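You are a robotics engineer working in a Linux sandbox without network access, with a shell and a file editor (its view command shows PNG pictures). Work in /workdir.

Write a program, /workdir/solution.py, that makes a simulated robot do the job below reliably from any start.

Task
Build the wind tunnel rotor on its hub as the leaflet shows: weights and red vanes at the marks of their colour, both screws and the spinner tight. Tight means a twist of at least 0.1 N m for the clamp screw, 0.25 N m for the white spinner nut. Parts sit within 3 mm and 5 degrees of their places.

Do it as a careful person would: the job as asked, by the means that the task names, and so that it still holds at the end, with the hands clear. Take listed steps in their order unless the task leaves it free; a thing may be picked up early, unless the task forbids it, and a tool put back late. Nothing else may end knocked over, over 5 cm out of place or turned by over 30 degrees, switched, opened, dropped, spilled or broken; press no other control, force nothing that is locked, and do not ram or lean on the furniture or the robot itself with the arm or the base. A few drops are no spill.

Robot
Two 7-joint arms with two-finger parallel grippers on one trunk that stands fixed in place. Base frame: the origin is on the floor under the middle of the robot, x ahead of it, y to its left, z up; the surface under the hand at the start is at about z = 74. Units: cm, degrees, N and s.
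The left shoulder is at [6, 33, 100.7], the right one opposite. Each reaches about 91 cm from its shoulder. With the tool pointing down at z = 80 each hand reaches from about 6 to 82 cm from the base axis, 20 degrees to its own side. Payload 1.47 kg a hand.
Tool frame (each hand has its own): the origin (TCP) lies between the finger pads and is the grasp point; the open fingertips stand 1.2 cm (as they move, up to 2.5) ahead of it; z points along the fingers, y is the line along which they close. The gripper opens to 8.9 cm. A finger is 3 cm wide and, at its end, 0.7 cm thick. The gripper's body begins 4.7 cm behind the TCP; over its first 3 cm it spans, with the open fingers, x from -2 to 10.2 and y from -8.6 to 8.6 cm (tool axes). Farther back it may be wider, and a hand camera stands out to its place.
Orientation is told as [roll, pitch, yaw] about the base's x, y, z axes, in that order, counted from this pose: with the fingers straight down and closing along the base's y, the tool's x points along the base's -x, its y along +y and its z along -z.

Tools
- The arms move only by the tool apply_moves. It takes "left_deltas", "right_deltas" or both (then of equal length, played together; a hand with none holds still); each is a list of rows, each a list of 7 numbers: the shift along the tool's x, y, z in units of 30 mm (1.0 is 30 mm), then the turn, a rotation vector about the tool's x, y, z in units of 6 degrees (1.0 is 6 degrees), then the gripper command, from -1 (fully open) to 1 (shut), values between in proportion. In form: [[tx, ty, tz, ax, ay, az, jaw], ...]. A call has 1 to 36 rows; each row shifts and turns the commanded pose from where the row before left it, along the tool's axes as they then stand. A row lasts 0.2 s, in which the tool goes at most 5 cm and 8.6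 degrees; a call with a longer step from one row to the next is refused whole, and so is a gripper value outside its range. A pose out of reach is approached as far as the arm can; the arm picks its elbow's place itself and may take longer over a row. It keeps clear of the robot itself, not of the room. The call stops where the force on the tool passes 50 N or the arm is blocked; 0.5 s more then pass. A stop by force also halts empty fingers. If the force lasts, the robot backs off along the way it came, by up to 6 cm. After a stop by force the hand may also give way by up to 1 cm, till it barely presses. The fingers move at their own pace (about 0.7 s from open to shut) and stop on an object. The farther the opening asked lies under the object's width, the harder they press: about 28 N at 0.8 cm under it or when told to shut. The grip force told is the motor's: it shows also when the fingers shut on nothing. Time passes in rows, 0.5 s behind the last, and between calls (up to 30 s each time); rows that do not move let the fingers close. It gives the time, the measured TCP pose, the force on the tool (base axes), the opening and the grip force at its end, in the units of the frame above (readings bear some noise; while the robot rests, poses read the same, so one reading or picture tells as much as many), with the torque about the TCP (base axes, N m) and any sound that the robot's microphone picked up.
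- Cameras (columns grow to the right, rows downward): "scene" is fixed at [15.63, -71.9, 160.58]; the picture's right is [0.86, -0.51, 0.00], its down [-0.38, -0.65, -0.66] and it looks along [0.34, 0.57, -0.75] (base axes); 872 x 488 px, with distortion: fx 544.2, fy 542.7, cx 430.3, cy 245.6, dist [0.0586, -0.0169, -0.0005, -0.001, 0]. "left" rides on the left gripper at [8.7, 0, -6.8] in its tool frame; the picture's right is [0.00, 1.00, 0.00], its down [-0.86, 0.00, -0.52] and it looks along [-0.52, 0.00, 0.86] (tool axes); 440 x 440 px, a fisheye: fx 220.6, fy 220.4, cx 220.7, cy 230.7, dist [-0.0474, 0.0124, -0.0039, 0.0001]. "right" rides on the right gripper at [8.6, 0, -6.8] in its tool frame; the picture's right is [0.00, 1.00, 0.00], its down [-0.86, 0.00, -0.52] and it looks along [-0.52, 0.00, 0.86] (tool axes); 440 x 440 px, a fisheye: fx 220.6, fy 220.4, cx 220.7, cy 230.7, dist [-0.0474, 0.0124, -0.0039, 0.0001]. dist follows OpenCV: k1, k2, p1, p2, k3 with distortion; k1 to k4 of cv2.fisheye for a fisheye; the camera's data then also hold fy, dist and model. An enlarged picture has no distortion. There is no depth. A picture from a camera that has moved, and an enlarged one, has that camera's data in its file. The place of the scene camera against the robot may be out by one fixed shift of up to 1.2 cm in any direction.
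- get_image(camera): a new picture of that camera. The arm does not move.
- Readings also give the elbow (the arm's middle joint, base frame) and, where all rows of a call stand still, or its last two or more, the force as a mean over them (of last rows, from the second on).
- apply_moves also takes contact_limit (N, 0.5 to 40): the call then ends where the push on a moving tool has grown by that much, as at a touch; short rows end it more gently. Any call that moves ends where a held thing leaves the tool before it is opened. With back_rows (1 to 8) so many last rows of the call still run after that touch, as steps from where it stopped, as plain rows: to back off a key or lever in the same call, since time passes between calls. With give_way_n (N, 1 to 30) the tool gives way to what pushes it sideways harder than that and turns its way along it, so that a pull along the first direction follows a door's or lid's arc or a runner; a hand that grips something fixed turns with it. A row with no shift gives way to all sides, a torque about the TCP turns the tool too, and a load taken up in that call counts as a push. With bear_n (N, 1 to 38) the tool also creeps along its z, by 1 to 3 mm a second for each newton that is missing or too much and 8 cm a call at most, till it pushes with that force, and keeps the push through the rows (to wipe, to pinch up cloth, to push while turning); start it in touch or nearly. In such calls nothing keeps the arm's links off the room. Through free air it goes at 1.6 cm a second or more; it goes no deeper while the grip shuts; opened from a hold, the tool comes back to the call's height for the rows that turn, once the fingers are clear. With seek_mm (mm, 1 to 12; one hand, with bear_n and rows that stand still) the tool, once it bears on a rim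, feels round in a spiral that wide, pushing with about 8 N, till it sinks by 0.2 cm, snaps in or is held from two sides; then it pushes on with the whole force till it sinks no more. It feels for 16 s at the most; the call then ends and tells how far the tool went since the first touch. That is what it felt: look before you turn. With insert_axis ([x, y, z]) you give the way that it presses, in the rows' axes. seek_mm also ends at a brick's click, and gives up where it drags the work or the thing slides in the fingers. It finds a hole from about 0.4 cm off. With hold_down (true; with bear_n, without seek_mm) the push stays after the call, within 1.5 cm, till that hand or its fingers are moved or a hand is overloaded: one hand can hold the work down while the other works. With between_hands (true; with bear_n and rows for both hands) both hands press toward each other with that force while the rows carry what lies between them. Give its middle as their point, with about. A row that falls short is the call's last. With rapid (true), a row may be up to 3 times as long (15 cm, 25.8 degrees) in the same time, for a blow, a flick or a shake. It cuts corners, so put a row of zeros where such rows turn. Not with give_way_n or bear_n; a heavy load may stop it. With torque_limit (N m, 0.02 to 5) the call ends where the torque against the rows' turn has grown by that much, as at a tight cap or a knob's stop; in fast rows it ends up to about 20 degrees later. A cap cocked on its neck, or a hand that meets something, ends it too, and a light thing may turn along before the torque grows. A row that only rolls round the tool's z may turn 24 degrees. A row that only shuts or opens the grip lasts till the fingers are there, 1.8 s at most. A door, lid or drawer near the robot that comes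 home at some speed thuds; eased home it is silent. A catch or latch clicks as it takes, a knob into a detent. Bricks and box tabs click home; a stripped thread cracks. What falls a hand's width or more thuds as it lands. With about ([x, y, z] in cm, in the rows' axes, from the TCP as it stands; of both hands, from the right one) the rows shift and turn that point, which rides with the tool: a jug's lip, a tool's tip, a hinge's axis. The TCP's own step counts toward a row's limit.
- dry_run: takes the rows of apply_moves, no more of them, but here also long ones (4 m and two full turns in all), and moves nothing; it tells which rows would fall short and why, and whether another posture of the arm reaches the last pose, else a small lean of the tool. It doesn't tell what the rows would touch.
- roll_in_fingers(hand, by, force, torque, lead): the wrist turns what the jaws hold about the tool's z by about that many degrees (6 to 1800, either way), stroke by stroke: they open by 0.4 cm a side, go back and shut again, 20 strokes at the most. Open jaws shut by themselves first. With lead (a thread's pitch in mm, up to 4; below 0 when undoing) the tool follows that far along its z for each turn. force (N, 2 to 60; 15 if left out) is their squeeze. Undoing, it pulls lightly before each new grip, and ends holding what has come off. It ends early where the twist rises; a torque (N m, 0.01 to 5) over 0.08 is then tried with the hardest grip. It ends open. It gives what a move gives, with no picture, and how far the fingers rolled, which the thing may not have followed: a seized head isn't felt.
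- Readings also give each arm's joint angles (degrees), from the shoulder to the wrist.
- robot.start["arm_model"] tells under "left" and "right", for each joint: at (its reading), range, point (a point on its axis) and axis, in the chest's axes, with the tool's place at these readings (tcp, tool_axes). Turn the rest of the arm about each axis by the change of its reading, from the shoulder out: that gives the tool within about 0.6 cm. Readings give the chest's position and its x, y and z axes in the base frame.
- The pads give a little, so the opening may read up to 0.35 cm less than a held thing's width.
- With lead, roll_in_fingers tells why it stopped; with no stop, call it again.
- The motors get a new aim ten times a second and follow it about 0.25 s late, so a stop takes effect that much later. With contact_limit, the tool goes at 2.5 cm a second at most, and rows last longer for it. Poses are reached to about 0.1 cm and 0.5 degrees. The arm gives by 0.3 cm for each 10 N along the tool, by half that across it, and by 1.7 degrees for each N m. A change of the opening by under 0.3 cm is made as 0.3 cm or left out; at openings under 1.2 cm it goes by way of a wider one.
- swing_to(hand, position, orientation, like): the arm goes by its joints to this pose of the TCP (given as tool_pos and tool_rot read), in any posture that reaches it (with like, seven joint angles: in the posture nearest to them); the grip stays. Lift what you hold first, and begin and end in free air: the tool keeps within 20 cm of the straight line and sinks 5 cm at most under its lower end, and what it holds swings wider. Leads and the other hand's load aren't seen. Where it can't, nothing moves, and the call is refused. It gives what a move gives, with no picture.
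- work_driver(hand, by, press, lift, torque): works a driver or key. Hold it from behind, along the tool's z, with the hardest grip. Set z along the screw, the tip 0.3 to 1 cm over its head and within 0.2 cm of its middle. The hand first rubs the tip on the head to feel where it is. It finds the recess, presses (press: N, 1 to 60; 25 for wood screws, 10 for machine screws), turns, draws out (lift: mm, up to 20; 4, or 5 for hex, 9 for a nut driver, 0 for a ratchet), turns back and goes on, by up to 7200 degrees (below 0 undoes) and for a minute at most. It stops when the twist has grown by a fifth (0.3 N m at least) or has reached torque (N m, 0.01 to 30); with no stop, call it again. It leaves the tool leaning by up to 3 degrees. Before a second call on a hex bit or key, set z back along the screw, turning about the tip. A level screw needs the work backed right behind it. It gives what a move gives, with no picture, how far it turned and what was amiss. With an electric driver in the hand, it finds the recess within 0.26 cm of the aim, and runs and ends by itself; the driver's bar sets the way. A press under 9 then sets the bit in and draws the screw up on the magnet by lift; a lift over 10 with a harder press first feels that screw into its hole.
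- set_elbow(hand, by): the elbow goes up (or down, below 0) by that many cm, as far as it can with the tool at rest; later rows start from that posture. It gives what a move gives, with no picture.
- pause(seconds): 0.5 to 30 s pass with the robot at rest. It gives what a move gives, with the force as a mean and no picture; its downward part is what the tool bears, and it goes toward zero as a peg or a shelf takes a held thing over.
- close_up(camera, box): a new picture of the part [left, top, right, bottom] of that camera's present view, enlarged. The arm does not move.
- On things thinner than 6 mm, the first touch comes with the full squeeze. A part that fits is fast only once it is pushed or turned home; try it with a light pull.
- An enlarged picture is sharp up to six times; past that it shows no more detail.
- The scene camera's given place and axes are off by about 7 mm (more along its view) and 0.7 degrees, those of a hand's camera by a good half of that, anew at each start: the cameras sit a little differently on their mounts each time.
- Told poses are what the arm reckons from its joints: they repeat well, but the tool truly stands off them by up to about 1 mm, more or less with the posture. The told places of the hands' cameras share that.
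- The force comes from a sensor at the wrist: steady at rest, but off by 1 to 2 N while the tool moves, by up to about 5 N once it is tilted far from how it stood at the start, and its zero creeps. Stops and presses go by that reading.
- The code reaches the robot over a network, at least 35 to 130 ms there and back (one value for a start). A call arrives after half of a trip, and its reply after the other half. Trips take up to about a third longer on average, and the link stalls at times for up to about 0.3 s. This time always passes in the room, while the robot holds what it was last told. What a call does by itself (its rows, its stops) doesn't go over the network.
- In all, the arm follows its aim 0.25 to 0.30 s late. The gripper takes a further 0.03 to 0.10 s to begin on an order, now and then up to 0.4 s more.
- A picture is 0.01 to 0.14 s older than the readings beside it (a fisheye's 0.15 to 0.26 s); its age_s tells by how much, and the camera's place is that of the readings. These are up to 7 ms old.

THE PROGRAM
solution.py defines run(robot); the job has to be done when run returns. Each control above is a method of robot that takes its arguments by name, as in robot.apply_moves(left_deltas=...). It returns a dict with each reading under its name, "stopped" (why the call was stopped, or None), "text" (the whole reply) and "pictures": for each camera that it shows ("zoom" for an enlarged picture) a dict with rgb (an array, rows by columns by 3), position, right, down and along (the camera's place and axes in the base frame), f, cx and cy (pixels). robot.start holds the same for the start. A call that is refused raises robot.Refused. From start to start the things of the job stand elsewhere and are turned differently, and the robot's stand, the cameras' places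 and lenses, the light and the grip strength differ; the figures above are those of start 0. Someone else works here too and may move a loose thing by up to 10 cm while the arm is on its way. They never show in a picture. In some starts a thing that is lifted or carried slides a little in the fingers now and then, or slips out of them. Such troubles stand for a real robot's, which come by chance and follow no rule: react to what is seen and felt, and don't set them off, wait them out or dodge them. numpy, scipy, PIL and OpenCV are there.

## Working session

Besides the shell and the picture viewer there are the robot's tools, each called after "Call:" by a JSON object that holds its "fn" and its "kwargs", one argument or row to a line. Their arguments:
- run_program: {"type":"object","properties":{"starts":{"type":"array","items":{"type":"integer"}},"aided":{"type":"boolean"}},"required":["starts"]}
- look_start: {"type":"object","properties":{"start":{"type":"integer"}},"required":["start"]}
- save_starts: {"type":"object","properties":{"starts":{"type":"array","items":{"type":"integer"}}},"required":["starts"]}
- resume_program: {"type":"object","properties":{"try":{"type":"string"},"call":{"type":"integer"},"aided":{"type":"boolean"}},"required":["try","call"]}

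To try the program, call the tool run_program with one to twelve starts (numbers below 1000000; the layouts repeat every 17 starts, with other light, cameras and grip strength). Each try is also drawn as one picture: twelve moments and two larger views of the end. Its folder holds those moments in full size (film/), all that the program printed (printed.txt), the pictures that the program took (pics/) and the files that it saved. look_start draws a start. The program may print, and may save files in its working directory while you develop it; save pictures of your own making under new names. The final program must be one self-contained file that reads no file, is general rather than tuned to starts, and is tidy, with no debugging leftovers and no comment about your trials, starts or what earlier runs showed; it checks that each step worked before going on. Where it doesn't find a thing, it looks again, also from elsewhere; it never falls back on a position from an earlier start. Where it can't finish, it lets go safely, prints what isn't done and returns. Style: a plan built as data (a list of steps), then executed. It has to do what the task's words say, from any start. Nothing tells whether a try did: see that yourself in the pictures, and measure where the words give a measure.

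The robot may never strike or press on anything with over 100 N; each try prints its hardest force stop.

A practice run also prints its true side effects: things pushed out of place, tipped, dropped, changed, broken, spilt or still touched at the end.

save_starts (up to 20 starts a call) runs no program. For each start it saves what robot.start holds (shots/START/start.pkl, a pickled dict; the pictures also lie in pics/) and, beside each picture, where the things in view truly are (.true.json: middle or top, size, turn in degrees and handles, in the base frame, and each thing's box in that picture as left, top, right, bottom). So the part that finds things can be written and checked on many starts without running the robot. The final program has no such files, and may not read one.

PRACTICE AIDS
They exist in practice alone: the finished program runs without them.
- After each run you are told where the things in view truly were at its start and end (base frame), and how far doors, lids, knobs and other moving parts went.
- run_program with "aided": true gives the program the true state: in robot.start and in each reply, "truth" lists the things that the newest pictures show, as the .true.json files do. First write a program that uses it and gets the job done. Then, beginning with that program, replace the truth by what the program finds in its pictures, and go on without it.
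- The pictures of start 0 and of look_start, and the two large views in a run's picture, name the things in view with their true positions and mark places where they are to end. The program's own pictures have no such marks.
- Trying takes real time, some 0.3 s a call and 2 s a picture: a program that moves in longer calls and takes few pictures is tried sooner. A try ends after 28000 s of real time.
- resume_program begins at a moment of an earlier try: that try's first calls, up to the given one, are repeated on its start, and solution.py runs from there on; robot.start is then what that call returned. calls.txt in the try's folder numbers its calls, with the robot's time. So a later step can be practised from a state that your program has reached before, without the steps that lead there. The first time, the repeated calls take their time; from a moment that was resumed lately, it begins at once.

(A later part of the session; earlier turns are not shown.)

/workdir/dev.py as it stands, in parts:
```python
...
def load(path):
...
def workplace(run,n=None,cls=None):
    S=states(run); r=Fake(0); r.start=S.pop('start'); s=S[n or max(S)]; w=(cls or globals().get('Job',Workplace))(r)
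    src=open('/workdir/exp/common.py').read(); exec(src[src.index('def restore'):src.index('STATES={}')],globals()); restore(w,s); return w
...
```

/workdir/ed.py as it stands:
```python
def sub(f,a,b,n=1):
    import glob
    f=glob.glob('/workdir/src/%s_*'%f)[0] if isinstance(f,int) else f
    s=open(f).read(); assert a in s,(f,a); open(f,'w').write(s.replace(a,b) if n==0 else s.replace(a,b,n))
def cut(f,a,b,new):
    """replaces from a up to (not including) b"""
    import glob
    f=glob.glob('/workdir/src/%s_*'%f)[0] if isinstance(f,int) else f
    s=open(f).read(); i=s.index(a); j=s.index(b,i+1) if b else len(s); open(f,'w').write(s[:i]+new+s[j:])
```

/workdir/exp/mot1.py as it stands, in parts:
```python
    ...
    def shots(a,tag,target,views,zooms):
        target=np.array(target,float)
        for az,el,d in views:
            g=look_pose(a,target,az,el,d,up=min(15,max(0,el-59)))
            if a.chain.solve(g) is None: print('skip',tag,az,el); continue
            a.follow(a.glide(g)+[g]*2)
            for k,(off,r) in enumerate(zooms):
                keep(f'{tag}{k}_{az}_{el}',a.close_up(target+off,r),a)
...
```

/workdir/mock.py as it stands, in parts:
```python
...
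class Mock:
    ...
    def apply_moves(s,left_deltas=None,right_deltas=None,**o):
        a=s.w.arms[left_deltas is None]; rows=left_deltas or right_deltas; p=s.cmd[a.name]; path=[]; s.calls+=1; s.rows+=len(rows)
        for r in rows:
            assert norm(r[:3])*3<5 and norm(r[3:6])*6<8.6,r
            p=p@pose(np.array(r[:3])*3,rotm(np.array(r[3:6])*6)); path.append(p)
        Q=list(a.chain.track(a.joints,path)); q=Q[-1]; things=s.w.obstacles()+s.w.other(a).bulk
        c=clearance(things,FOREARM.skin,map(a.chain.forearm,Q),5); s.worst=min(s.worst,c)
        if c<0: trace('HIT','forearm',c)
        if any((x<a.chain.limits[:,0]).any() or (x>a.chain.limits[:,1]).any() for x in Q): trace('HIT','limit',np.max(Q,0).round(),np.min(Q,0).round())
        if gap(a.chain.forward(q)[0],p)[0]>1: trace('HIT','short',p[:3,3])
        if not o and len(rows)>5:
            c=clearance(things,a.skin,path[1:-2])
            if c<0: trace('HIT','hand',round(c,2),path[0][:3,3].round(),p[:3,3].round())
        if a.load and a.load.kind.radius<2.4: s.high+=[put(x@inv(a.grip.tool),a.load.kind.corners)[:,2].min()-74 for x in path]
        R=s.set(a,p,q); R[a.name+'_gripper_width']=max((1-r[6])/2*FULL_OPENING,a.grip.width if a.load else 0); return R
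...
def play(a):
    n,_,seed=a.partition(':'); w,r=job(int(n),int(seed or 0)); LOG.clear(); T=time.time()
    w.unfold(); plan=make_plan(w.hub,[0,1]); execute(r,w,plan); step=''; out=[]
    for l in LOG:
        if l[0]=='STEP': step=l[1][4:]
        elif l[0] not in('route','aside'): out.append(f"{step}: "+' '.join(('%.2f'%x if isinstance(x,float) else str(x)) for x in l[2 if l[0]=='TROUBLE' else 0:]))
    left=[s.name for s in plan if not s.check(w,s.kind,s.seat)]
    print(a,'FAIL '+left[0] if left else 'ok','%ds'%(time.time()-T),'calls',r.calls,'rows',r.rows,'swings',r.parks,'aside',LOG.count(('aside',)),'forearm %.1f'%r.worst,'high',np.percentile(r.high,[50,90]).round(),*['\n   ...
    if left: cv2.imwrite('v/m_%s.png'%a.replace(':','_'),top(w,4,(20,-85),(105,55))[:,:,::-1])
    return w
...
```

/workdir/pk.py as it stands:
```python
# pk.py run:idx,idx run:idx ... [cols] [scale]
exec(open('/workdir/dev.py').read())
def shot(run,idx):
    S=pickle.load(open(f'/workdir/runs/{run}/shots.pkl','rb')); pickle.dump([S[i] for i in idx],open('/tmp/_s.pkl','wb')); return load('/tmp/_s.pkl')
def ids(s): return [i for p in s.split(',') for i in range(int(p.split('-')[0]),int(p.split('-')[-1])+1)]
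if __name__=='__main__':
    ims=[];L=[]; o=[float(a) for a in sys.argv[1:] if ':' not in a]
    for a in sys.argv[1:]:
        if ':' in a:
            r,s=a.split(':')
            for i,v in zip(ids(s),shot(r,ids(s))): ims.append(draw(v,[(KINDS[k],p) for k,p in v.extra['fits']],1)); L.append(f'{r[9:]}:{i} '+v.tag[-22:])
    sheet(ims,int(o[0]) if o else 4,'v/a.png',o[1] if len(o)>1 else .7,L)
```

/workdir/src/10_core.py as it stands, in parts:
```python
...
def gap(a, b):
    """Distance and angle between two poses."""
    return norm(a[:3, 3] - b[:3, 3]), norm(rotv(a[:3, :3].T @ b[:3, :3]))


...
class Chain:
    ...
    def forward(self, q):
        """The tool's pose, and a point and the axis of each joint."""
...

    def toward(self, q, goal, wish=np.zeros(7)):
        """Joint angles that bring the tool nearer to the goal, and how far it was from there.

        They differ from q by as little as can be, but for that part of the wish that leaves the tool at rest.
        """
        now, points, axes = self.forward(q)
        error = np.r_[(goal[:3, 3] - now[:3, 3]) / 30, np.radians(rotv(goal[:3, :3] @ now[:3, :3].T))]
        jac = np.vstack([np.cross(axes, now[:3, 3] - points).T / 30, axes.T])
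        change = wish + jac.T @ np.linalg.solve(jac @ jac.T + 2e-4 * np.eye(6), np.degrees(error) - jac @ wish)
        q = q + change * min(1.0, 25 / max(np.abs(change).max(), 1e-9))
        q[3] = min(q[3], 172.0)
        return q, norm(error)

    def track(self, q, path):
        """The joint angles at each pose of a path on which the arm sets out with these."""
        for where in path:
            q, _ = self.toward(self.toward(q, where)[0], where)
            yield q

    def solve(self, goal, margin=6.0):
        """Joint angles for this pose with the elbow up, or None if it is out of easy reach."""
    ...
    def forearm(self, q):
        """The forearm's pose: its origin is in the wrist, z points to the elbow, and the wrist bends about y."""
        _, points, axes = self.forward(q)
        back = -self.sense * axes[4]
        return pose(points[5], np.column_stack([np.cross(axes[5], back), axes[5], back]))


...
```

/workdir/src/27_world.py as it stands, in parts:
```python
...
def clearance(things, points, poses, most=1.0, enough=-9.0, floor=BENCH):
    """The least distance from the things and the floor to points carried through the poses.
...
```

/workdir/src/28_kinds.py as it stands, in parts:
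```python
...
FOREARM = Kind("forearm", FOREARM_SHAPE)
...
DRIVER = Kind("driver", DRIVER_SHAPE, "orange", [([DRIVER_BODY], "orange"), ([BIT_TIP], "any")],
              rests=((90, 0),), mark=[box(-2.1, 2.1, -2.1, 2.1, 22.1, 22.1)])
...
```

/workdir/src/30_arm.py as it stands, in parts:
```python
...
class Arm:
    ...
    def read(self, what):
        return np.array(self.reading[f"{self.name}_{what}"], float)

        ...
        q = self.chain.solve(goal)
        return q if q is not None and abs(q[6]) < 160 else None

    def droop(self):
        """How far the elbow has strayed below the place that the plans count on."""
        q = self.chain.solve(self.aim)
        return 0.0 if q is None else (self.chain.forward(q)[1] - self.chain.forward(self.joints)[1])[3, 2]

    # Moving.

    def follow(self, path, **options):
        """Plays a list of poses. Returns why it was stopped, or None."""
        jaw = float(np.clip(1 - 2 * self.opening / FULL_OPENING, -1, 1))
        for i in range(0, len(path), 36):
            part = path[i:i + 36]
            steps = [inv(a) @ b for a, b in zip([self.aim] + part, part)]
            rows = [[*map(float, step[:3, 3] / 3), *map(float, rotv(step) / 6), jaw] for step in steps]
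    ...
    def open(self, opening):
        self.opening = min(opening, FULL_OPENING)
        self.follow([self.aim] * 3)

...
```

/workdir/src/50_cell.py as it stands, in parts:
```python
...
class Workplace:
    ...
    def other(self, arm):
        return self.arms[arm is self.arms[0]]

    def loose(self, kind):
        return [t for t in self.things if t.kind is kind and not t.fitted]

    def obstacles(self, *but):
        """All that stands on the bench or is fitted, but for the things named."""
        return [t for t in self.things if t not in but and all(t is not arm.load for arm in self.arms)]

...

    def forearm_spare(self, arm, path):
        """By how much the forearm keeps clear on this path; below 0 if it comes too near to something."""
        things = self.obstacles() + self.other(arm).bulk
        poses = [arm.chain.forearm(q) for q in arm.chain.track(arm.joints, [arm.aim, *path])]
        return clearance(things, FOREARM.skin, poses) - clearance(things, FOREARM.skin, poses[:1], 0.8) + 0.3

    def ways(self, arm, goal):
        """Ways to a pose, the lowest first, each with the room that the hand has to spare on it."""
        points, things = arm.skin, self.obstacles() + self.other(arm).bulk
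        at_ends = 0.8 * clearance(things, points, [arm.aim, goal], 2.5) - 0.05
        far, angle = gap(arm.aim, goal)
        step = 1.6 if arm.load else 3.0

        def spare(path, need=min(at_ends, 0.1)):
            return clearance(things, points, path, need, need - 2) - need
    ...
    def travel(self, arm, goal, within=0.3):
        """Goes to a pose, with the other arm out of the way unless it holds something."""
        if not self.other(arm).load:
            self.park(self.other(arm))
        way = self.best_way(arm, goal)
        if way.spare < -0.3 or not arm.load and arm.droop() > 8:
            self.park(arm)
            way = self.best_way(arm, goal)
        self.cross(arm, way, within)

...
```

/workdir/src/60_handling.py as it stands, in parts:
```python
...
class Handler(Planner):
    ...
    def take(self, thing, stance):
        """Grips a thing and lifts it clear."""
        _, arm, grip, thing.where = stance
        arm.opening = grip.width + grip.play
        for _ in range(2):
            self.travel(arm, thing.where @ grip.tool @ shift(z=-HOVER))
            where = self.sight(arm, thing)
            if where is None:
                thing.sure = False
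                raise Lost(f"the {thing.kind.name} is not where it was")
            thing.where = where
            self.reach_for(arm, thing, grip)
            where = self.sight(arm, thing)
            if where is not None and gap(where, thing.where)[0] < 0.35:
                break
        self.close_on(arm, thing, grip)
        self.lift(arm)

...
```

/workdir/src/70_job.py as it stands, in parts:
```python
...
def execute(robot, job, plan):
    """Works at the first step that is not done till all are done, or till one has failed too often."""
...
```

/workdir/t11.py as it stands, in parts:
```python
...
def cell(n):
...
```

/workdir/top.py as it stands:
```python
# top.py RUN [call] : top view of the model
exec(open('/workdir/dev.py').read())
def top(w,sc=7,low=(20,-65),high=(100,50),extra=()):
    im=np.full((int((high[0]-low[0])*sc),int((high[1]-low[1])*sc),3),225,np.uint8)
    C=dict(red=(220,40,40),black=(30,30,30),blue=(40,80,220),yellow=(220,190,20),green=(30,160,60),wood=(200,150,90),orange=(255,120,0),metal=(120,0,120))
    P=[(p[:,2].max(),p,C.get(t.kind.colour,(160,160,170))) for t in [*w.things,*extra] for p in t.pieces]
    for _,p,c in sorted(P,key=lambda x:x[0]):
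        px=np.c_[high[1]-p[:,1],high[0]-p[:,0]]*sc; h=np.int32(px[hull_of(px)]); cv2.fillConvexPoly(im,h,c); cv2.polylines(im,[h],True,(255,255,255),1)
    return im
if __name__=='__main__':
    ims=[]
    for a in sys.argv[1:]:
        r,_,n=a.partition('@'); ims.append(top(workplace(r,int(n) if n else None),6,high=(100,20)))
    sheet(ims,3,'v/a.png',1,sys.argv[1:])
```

```bash
cd /workdir && python3 - <<'E'
from ed import *
cut(30,"    def droop(self):","    # Moving.",'''    def has_strayed(self):
        """Whether the joints have drifted far from the posture that the plans count on."""
        q = self.chain.solve(self.aim)
        return q is not None and np.abs(q - self.joints).max() > 60

''')
sub(50,"arm.droop() > 8","arm.has_strayed()")
sub(10,'''            q, _ = self.toward(self.toward(q, where)[0], where)
''','''            for _ in range(2):
                q, _ = self.toward(q, where, 2 * (np.clip(q, *(self.limits + (10, -10)).T) - q))
''')
sub('mock.py',"(x<a.chain.limits[:,0]).any() or (x>a.chain.limits[:,1]).any()","(x<a.chain.limits[:,0]-3).any() or (x>a.chain.limits[:,1]+3).any()")
sub('mock.py',"LOG=[]\n","LOG=[]\nimport warnings; warnings.simplefilter('ignore')\n")
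sub('mock.py',"execute(r,w,plan); step=''; out=[]","\n    with contextlib.redirect_stdout(None): execute(r,w,plan)\n    step=''; out=[]")
E
cat > mm.sh <<'E'
#!/bin/bash
# runs the mock on two cores
printf '%s\n' "$@" | OMP_NUM_THREADS=1 OPENBLAS_NUM_THREADS=1 xargs -P2 -n1 python3 mock.py 2>&1 | cut -c1-200
E
chmod +x mm.sh; ./mm.sh $(seq 0 16)
```

```text
0 ok 51s calls 364 rows 3988 swings 16 aside 1 forearm 5.0 high [ 6. 11.]
1 ok 71s calls 416 rows 4732 swings 16 aside 2 forearm 5.0 high [ 6. 11.] 
    red vane 2: no clear way -1.10 x1 
    red vane 2: there is no clear way for the left arm x1 
    black vane 2: HIT limit [-135.   50.  188.  161.   57.  106.  118.] [-140.   13.  144.  116.  -28.   -2.   31.] x1
2 ok 60s calls 380 rows 4347 swings 16 aside 1 forearm 5.0 high [ 7. 12.] 
    ten screw 1: HIT limit [ -14.  105.   71.    6.   18.  124. -100.] [ -32.   99.   68.  -19.   14.  118. -103.] x1 
    ten screw 1: HIT limit [ -14.  105.   70.  -19.   18.  124. -100.] [ -14.  105.   70.  -19.   18.  124. -100.] x1 
    ten screw 1: HIT limit [-12. 105.  70. -19.  23. 126. -92.] [ -13.  101.   68.  -23.   18.  124. -100.] x1 
    ten screw 1: HIT limit [111. 115.  97. -21.  24. 142. -69.] [ -12.   58.   43. -104.  -77.   55.  -95.] x1 
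    ten screw 1: HIT limit [ 109.   53.  104. -104.  -80.   51.  -73.] [ 108.   48.  100. -104.  -85.   47.  -73.] x1
3 ok 61s calls 388 rows 4339 swings 14 aside 2 forearm 2.5 high [ 6. 14.]
4 ok 62s calls 373 rows 4159 swings 15 aside 2 forearm 5.0 high [ 6. 12.]
5 ok 52s calls 368 rows 4258 swings 12 aside 1 forearm 5.0 high [ 6. 13.]
6 ok 62s calls 373 rows 4331 swings 17 aside 0 forearm 0.4 high [ 7. 13.] 
    black vane 6: no clear way -0.11 x1 
    black vane 6: the right forearm has no room on the way to the black vane x1
7 ok 69s calls 421 rows 4786 swings 24 aside 3 forearm 3.1 high [ 6. 13.] 
    black vane 6: the right forearm has no room on the way to the black vane x1
8 ok 62s calls 396 rows 4560 swings 16 aside 2 forearm 5.0 high [ 6. 13.]
9 ok 57s calls 337 rows 3841 swings 13 aside 1 forearm 5.0 high [ 7. 11.]
10 ok 64s calls 366 rows 4121 swings 16 aside 1 forearm 5.0 high [ 7. 12.]
11 ok 58s calls 355 rows 4188 swings 14 aside 1 forearm 5.0 high [ 6. 13.]
13 ok 62s calls 373 rows 4216 swings 15 aside 1 forearm 1.4 high [ 6. 12.]
12 ok 73s calls 370 rows 4154 swings 14 aside 2 forearm 5.0 high [ 6. 11.]
15 ok 57s calls 356 rows 4130 swings 15 aside 0 forearm 5.0 high [ 6. 13.]
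14 ok 67s calls 394 rows 4562 swings 18 aside 2 forearm 5.0 high [ 6. 13.]
16 ok 60s calls 413 rows 4642 swings 16 aside 2 forearm 5.0 high [ 7. 14.]
```

```bash
cd /workdir && python3 - <<'E'
from ed import *
cut(10,"            for _ in range(2):\n                q, _ = self.toward(q, where, 2","            yield q",'''            wanted, _ = self.toward(q, where)
            q = np.clip(wanted, *self.limits.T)
            q, _ = self.toward(q, where, free=q == wanted)
''')
sub(10,"wish=np.zeros(7)):","wish=np.zeros(7), free=True):")
sub(10,"T / 30, axes.T])\n        change","T / 30, axes.T]) * free\n        change")
sub(10,"""        They differ from q by as little as can be, but for that part of the wish that leaves the tool at rest.""","""        The free joints turn as little as can be, but for that part of the wish that leaves the tool at rest.""")
sub('mock.py',"(x<a.chain.limits[:,0]-3).any() or (x>a.chain.limits[:,1]+3).any()","(x<a.chain.limits[:,0]-13).any() or (x>a.chain.limits[:,1]+13).any()")
E
./mm.sh 2 1 $(for n in $(seq 0 13); do echo $n:1; done)
```

```text
2 ok 59s calls 380 rows 4330 swings 16 aside 1 forearm 5.0 high [ 7. 12.] 
    ten screw 1: HIT short [ 66.179 -33.703  88.   ] x2 
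    ten screw 1: HIT short [ 66.179 -33.703  95.5  ] x1 
    ten screw 1: HIT short [40.402  2.718 89.414] x2 
    ten screw 1: HIT short [38.161 -2.088 94.718] x1 
    ten screw 1: HIT short [ 33. -45. 114.] x1
1 ok 69s calls 416 rows 4732 swings 16 aside 2 forearm 5.0 high [ 6. 11.] 
    red vane 2: no clear way -1.10 x1 
    red vane 2: there is no clear way for the left arm x1
0:1 ok 52s calls 347 rows 3903 swings 13 aside 0 forearm 5.0 high [ 7. 14.]
1:1 ok 68s calls 389 rows 4530 swings 18 aside 1 forearm 3.1 high [ 6. 13.]
2:1 ok 71s calls 386 rows 4314 swings 15 aside 2 forearm 1.3 high [ 6. 14.] 
    ten screw 1: HIT short [ 65.044 -33.119  88.   ] x2 
    ten screw 1: HIT short [ 65.044 -33.119  96.5  ] x1 
    ten screw 1: HIT short [42.402 -5.282 89.414] x2 
    ten screw 1: HIT short [ 40.161 -10.088  94.718] x1 
    ten screw 1: HIT short [ 33. -45. 114.] x1
3:1 ok 64s calls 397 rows 4407 swings 15 aside 3 forearm 1.9 high [ 6. 14.]
4:1 ok 61s calls 402 rows 4717 swings 17 aside 3 forearm 4.6 high [ 6. 11.]
5:1 ok 52s calls 376 rows 4164 swings 15 aside 2 forearm 4.5 high [ 7. 13.]
7:1 ok 66s calls 397 rows 4443 swings 15 aside 2 forearm 5.0 high [ 7. 16.]
6:1 ok 79s calls 429 rows 4840 swings 15 aside 4 forearm 1.2 high [ 5. 11.]
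9:1 ok 51s calls 334 rows 3720 swings 5 aside 1 forearm 2.4 high [ 7. 14.]
8:1 ok 56s calls 375 rows 4172 swings 10 aside 1 forearm 1.5 high [ 7. 13.]
10:1 ok 54s calls 357 rows 4035 swings 15 aside 1 forearm 5.0 high [ 7. 11.]
11:1 ok 58s calls 338 rows 3897 swings 11 aside 0 forearm 5.0 high [ 6. 11.]
12:1 ok 53s calls 334 rows 3789 swings 9 aside 1 forearm 3.5 high [ 6. 12.]
13:1 ok 60s calls 360 rows 4082 swings 13 aside 1 forearm 4.3 high [ 6. 13.]
```

```bash
cd /workdir && grep -ho "q\[[^]]*\]" runs/0[12]*/log.txt | awk -F, '{print $4}' | sort -n | uniq -c | head -8; python3 - <<'E'
from ed import *
sub(10,"q[3] = min(q[3], 172.0)","q[3] = np.clip(q[3], 26.0, 172.0)      # the elbow, between stretched and folded")
cut(50,"    def forearm_spare(self, arm, path):","    def ways(",'''    def forearm_spare(self, arm, path):
        """By how much the forearm keeps clear on this path; below 0 if it comes too near or falls short."""
        things, postures = self.obstacles() + self.other(arm).bulk, list(arm.chain.track(arm.joints, [arm.aim, *path]))
        poses = [arm.chain.forearm(q) for q in postures]
        short = max(gap(arm.chain.forward(q)[0], where)[0] for q, where in zip(postures[1:], path))
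        return min(clearance(things, FOREARM.skin, poses) - clearance(things, FOREARM.skin, poses[:1], 0.8), -short) + 0.3

''')
E
./mm.sh 2 2:1; python3 - <<'E'
exec(open('mock.py').read().split("if __name__=='__main__':\n    for a in")[0])
for n in (1,2):
    w=cell(n); print(w.hub[:3,3],w.loose(DRIVER)[0].where[:3,3])
for r in ('024_start1','024_start2'):
    w=workplace(r); print(w.hub[:3,3],w.loose(DRIVER)[0].where[:3,3])
E
```

```text
      3  20
      3  21
      2  22
      1  24
      6  25
      8  26
     12  27
     39  28
2 ok 62s calls 381 rows 4351 swings 16 aside 1 forearm 5.0 high [ 7. 12.]
2:1 ok 74s calls 388 rows 4325 swings 16 aside 2 forearm 1.3 high [ 7. 17.] 
    black vane 1: no clear way -0.80 x1
[ 56.369 -15.588  80.667] [ 85.  -52.   74.5]
[56.839  6.635 80.596] [ 66.145 -32.908  74.5  ]Traceback (most recent call last):
  File "<stdin>", line 5, in <module>
IndexError: list index out of range
```

```bash
cd /workdir && for d in runs/024*; do echo $d $(grep -m1 "stock" $d/log.txt | sed -E 's/.*stock//; s/ [a-z ]+:(0\.[5-9][0-9]|1\.00)//g') "|" $(grep -m1 "stock" $d/log.txt | grep -o ":" | wc -l); done; python3 - <<'E'
import pickle
S=pickle.load(open('/workdir/runs/024_start1/shots.pkl','rb'))
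print([(i,s['tag'][-24:]) for i,s in enumerate(S[:45]) if 'driver' in s['tag']])
E
python3 pk.py 024_start1:3-6 4 .7
```

```text
runs/024_start1 | 23
runs/024_start11 | 25
runs/024_start13 brass:0.46 brass:0.44 | 25
runs/024_start14 | 24
runs/024_start15 | 25
runs/024_start16 blue :0.45 | 25
runs/024_start2 | 25
runs/024_start3 | 25
runs/024_start5 black:0.49 brass:0.27 | 25
runs/024_start6 brass:0.46 brass:0.40 | 25
runs/024_start7 black:0.46 | 25
runs/024_start8 brass:0.39 | 25
[(5, 'e_stock/find_driver/look'), (6, 'e_stock/find_driver/look'), (17, 'e_stock/find_driver/look'), (18, 'e_stock/find_driver/look')]
```

View /workdir/v/a.png

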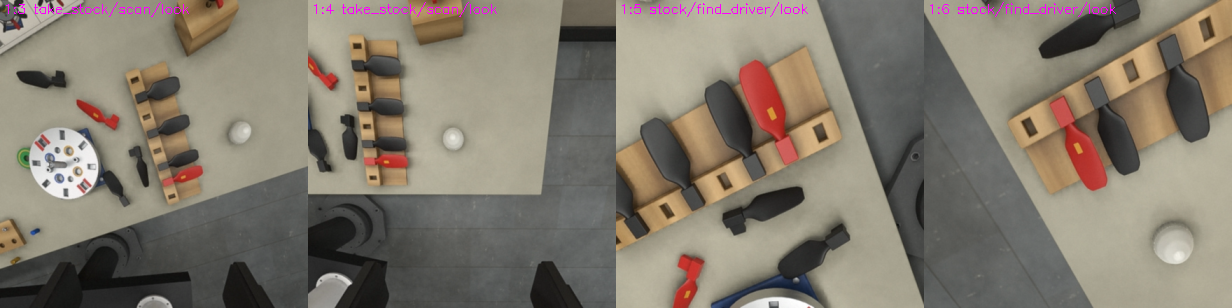

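```bash
cd /workdir && ls && wc -l src/*.py
```

```text
__pycache__
an.py
ba0.pkl
ba0.py
base0.py
build.sh
data
dev.py
e1.py
ed.py
exp
fitshape.py
fv.py
lg.sh
meas.py
meas2.py
mk.sh
mm.sh
mock.py
mont.py
mos2.py
mosaic.py
o1.txt
o2.txt
pics
pk.py
runs
sh.py
shots
solution.py
src
src_020
src_021
src_024
src_old
start0
t1.py
t10.py
t11.py
t12.py
t13.py
t14.py
t15.py
t16.py
t17.py
t2.py
t20.py
t21.py
t22.py
t23.py
t24.py
t25.py
t26.py
t27.py
t3.py
t4.py
t5.py
t6.py
t7.py
t7.sh
t8.py
t9.py
top.py
v
   232 src/10_core.py
   261 src/20_fit.py
    89 src/25_models.py
   133 src/27_world.py
    57 src/28_kinds.py
   244 src/30_arm.py
   186 src/40_find.py
   120 src/45_grips.py
   277 src/50_cell.py
   168 src/55_routes.py
   227 src/60_handling.py
   246 src/70_job.py
  2240 total
```

```bash
cd /workdir && cat src/50_cell.py
```

```text
# ----------------------------------------------------------- the workplace

AREA = ((15, -105), (105, 85))      # the corners of all that the arms can see
LOWEST_WAY = BENCH + 9              # the tool crosses the bench no lower than this

Way = namedtuple("Way", "spare path")


def slant(azimuth, elevation):
    return ray(azimuth, math.cos(math.radians(elevation))) + math.sin(math.radians(elevation)) * EZ


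class Workplace:
    """The two arms, what they know of the bench, and their ways across it."""

    def __init__(self, robot):
        self.arms = [Arm(robot, "left"), Arm(robot, "right")]
        self.things = []
        self.survey = None
        self.hub, self.blue_holes = None, []
        self.rounds = 0

    def other(self, arm):
        return self.arms[arm is self.arms[0]]

    def loose(self, kind):
        return [t for t in self.things if t.kind is kind and not t.fitted]

    def obstacles(self, *but):
        """All that stands on the bench or is fitted, but for the things named."""
        return [t for t in self.things if t not in but and all(t is not arm.load for arm in self.arms)]

    def elbow_room(self, arm, goals, most=1.0):
        """How far the arm's forearm keeps from all things at these poses; below 0 if one is out of reach."""
        postures = []
        for goal in goals:
            postures.append(arm.posture(goal))
            if postures[-1] is None:
                return -1.0
        return clearance(self.obstacles(), FOREARM.skin, map(arm.chain.forearm, postures), most)

    # Travel.

    def forearm_spare(self, arm, path):
        """By how much the forearm keeps clear on this path; below 0 if it comes too near or falls short."""
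        things, postures = self.obstacles() + self.other(arm).bulk, list(arm.chain.track(arm.joints, [arm.aim, *path]))
        poses = [arm.chain.forearm(q) for q in postures]
        short = max(gap(arm.chain.forward(q)[0], where)[0] for q, where in zip(postures[1:], path))
        return min(clearance(things, FOREARM.skin, poses) - clearance(things, FOREARM.skin, poses[:1], 0.8), -short) + 0.3

    def ways(self, arm, goal):
        """Ways to a pose, the lowest first, each with the room that the hand has to spare on it."""
        points, things = arm.skin, self.obstacles() + self.other(arm).bulk
        at_ends = 0.8 * clearance(things, points, [arm.aim, goal], 2.5) - 0.05
        far, angle = gap(arm.aim, goal)
        step = 1.6 if arm.load else 3.0

        def spare(path, need=min(at_ends, 0.1)):
            return clearance(things, points, path, need, need - 2) - need

        def drawn_back(where):
            """Back along the fingers, till there is nothing overhead."""
            backs = (where @ shift(z=-back) for back in (0, 3, 6, 9, 12))
            return next((b for b in backs if spare([moved(b, up * EZ) for up in range(1, 12)]) >= 0), where)

        def raised(where, height):
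            where = at_height(where, max(height, where[2, 3]))
            for _ in range(8 if where[2, 3] == height else 0):
                if norm(put(where, (0, 0, -25)) - arm.chain.shoulder) < 60 or arm.chain.solve(where) is not None:
                    break
                where = moved(where, ray(arm.bearing(where[:3, 3]), -2))
            return where

        def has_room(where):
            way = min(norm((where - end)[:2, 3]) + gap(where, end)[1] / 6 for end in (out, back))
            return spare([where], min(2.0, at_ends + 0.2 * way)) >= 0

        def lowered(across):
            """The same crossing, high only where it has to be."""
            levels = [next((z for z in np.arange(LOWEST_WAY, where[2, 3]) if has_room(at_height(where, z))), where[2, 3])
                      for where in across]
            levels = ndimage.maximum_filter([out[2, 3], *levels[1:-1], back[2, 3]], 3)
            levels = np.minimum(np.maximum.accumulate(levels), np.maximum.accumulate(levels[::-1])[::-1])
            rows = np.arange(len(levels))
            return [at_height(where, max(levels - 1.4 * abs(rows - row))) for row, where in enumerate(across)]

        direct = arm.glide(arm.aim, goal, step)
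        yield Way(spare([arm.aim, *direct], at_ends if far < 9 and angle < 20 else 2.0), direct)
        out, back = drawn_back(arm.aim), drawn_back(goal)
        for height in (LOWEST_WAY, 86, 89, 92, 96, 100, 105, 110, 116, 122):
            across = [raised(out, height), *arm.glide(raised(out, height), raised(back, height), step)]
            room = spare(across, 2.0)
            low = lowered(across) if arm.load and room >= 0 else []
            for middle in ([low] if low and all(map(has_room, low)) else []) + [across]:
                rise, sink = through([arm.aim, out, middle[0]], step), through([middle[-1], back, goal], step)
                yield Way(min(room, spare(rise + sink)), rise + middle + middle[-1:] + sink)

    def best_way(self, arm, goal):
        """The first way to a pose that is clear, or else the one that comes nearest to it."""
        best = Way(-np.inf, [])
        for spare, path in self.ways(arm, goal):
            if spare > best.spare:
                best = max(best, Way(min(spare, self.forearm_spare(arm, path)), path), key=lambda way: way.spare)
            if best.spare >= 0:
                break
        return best

    def cross(self, arm, way, within):
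        trace("no clear way", way.spare) if way.spare < 0 else None
        if way.spare < -1:
            raise Trouble(f"there is no clear way for the {arm.name} arm")
        arm.go(way.path, within)

    def travel(self, arm, goal, within=0.3):
        """Goes to a pose, with the other arm out of the way unless it holds something."""
        if not self.other(arm).load:
            self.park(self.other(arm))
        way = self.best_way(arm, goal)
        if way.spare < -0.3 or not arm.load and arm.has_strayed():
            self.park(arm)
            way = self.best_way(arm, goal)
        self.cross(arm, way, within)

    def park(self, arm):
        if gap(arm.aim, arm.home)[0] > 2:
            self.cross(arm, self.best_way(arm, arm.home), 1.0)
            if not arm.load:
                arm.swing(arm.home)

    def unfold(self):
        """Takes both arms up and apart."""
        for arm in self.arms:
            arm.follow(line(arm.aim, moved(arm.aim, max(arm.home[2, 3] - arm.aim[2, 3], 0) * EZ)))
            arm.follow(line(arm.aim, pose(arm.home[:3, 3], arm.aim[:3, :3])))
            arm.swing(arm.home)

    # Looking.

    def vantage(self, arm, target, toward, distance, screens):
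        """A clear pose from which the arm's camera sees the target past the screens, or None."""
        other = self.other(arm)
        points, things = arm.skin, self.obstacles() + (other.bulk if other.load else [])
        clear = (where for where in arm.viewpoints(target, toward, distance)[:900]
                 if not any(thing.hides(target[None], put(where, arm.camera[:3, 3])) for thing in screens)
                 and clearance(things, points, [where], 2.5, 2.5) >= 2.5 and self.elbow_room(arm, [where], 3) >= 3)
        return next((where for where in itertools.islice(clear, 12)
                     if not other.load or self.best_way(arm, where).spare >= 0), None)

    def look(self, arm, target, toward, distance, border, screens=()):
        """Goes and takes a picture; the list is empty if there is no place to take it from."""
        arm.opening = arm.opening if arm.load else FULL_OPENING
        where = self.vantage(arm, np.asarray(target, float), toward, distance, screens)
        if where is None:
            return []
        self.travel(arm, where, 0.5)
        arm.follow([arm.aim])
        return [arm.close_up(target, border)]

    def look_round(self, place, distance, border):
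        """Pictures of a place from above and from two sides, by the nearer arm."""
        arm = min(self.arms, key=lambda a: norm(place - a.chain.shoulder) + 100 * bool(a.load))
        return [view for aside, elevation in ((-90, 58), (0, 90), (90, 58)) for view in
                self.look(arm, place, slant(arm.bearing(place) + aside, elevation), distance, border, self.obstacles())]

    def scan(self, xs, ys, distance, border):
        """Pictures from above a grid of places, each taken by the arm on its side."""
        views = {arm: [] for arm in self.arms}
        for column, y in enumerate(ys):
            arm = self.arms[int(y < 0)]
            for x in xs[::1 if column % 2 else -1]:
                views[arm] += self.look(arm, (x, y, BENCH), EZ, distance, border)
        return views

    def calibrate(self, arm, guess):
        """Finds the hub's pose for this arm, and with it how the arm's camera sits."""
        centre, bearing = guess[:3, 3], arm.bearing(guess[:3, 3])
        views = []
        for azimuth, elevation in ((-110, 38), (-60, 68), (0, 45), (60, 68), (110, 38)):
            views += self.look(arm, centre, slant(bearing + azimuth, elevation), 26, 9.5)
        where, _ = fit(views, HUB_MARKS, guess, (2, 2, 0.05, 0, 0, 5), 0.4, 2.0, arm=arm)
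        where[2, 3] = guess[2, 3]
        where, share = fit(views, HUB_MARKS, where, (1, 1, 0.05, 0, 0, 2), 0.2, 0,
                           [Thing(HUB, moved(where, -0.3 * EZ))], arm=arm)
        trace("calibrated", arm.name, where[:3, 3], round(yaw_of(where), 1), round(share, 2), arm.fix[:3, 3], len(views))
        if share < 0.6:
            raise Trouble("the hub's marks are not clear")
        arm.hub = where
        return views

    def find_hub(self, overviews, others):
        score, guess = max((spot_hub(overview) for overview in overviews), key=lambda found: found[0])
        trace("hub", round(score, 2))
        if score < 0.003:
            raise Lost("the hub is not to be seen")
        self.things = [Thing(HUB, guess), *others]
        for arm in self.arms[::-1]:
            views = self.calibrate(arm, guess)
        blue = [presence(views, "blue", placed(arm.hub, [circle(1.2) + p])) for p in HUB_RINGS]
        self.blue_holes = list(np.argsort(blue)[2:])
        self.hub = self.things[0].where = arm.hub
        self.things[0].fitted = True

    def find_driver(self, overview):
        """The driver's stand and the driver in it."""
        height = BENCH + 16
        _, place = overview.peak(cv2.GaussianBlur(overview.plan("orange", height)[0], (0, 0), 8), height)
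        arm = self.arms[int(place[1] < 0)]
        views = [view for side in (-90, 90)
                 for view in self.look(arm, place, slant(arm.bearing(place) + side, 75), 36, 13)]
        tried = []
        for _, top in Survey(views, place[:2] - 20, place[:2] + 20).matches(DRIVER, shift(z=BENCH) @ IN_STAND, 1):
            for spin in range(0, 180, 30):
                guess = top @ turn(z=spin) @ inv(IN_STAND)
                tried.append(Thing(STAND_KIND, *fit(views, STAND_KIND.features, guess, (1, 1, 0, 0, 0, 15), 0.8, 1.2)))
        stand = max(tried, key=lambda t: t.quality, default=None)
        note(views, STAND_KIND, stand.where) if stand else None
        return [stand, Thing(DRIVER, stand.where @ IN_STAND)] if stand else []

    def take_stock(self):
        """Looks over the whole bench, each time from other places, and finds all that is not fitted."""
        self.rounds += 1
        offset = 6.0 * (self.rounds % 3 - 1)
        wide = self.scan([56 + offset], np.arange(40, -66, -26.0), 56, 42)
        known = [t for t in self.things if t.fitted]
        for arm in self.arms if not known else ():
            arm.balance[:] = white_balance(wide[arm])
        overview = Survey(sum(wide.values(), []), *AREA).find_bench()
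        tools = self.loose(STAND_KIND) + self.loose(DRIVER) if known and self.loose(DRIVER) else []
        if not known:
            tall = self.find_driver(overview) + spot(overview, LEAFLET, 1, [])
            self.find_hub([Survey(views, *AREA) for views in wide.values()], tall)
            for arm in self.arms:
                for view in wide[arm]:
                    view.correct(arm.fix)
            overview = Survey(overview.views, *AREA).find_bench()
        known = [t for t in self.things if t.fitted] + (tools or self.find_driver(overview))
        known += spot(overview, LEAFLET, 1, [])
        ys = known[0].middle[1] + offset + np.arange(57, -58, -19.0)
        views = sum(self.scan(np.array([38, 57, 76]) - offset / 2, ys, 42, 20).values(), [])
        self.survey = Survey(views, *AREA, known).find_bench()
        for kind, count in STOCK:
            missing = count - sum(t.kind is kind for t in known)
            known += spot(self.survey, kind, missing, known) if missing else []
        self.things = known
        trace("stock", " ".join(f"{t.kind.name[:5]}:{t.quality:.2f}" for t in known if not t.fitted))

    def examine(self, kind, place):
        """Looks closely at a place. Returns the thing of this kind that is there, if any."""
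        views = self.look_round(place, 15 + 1.7 * kind.radius, kind.radius + 2.5)
        if len(views) < 2:
            return None
        half, known = kind.radius + 6, self.obstacles()
        survey = Survey(views, place[:2] - half, place[:2] + half, [t for t in known if t.kind in GRIPS])
        maybe = in_holders(survey, kind, known) + on_the_bench(survey, kind, known)
        if max([t.quality for t in maybe], default=0) < 0.75:
            for thing in on_the_bench(survey, kind, known, propped=True):
                thing.quality -= 0.08
                maybe.append(thing)
        best = max(maybe, key=lambda t: t.quality, default=None)
        trace("examined", kind.name, place, *((best.middle - place, tilt_of(best.where), best.quality) if best else ()))
        note(views, kind, best.where) if best else None
        return Thing(kind, best.where, best.quality, True) if best and best.quality > 0.35 else None

    def make_sure(self, thing):
        """Finds a thing again, at its place or near it. Forgets it if it is not there."""
        self.things.remove(thing)
        kind, place = thing.kind, thing.middle
        found = self.examine(kind, place)
        if not found:
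            views = self.look_round(place, 36, 18)
            nearby = spot(Survey(views, place[:2] - 22, place[:2] + 22, self.obstacles()), kind, 2,
                          self.obstacles()) if views else []
            found = next(filter(None, (self.examine(kind, t.middle) for t in nearby)), None)
        self.things += [found] if found else []
        return found
```

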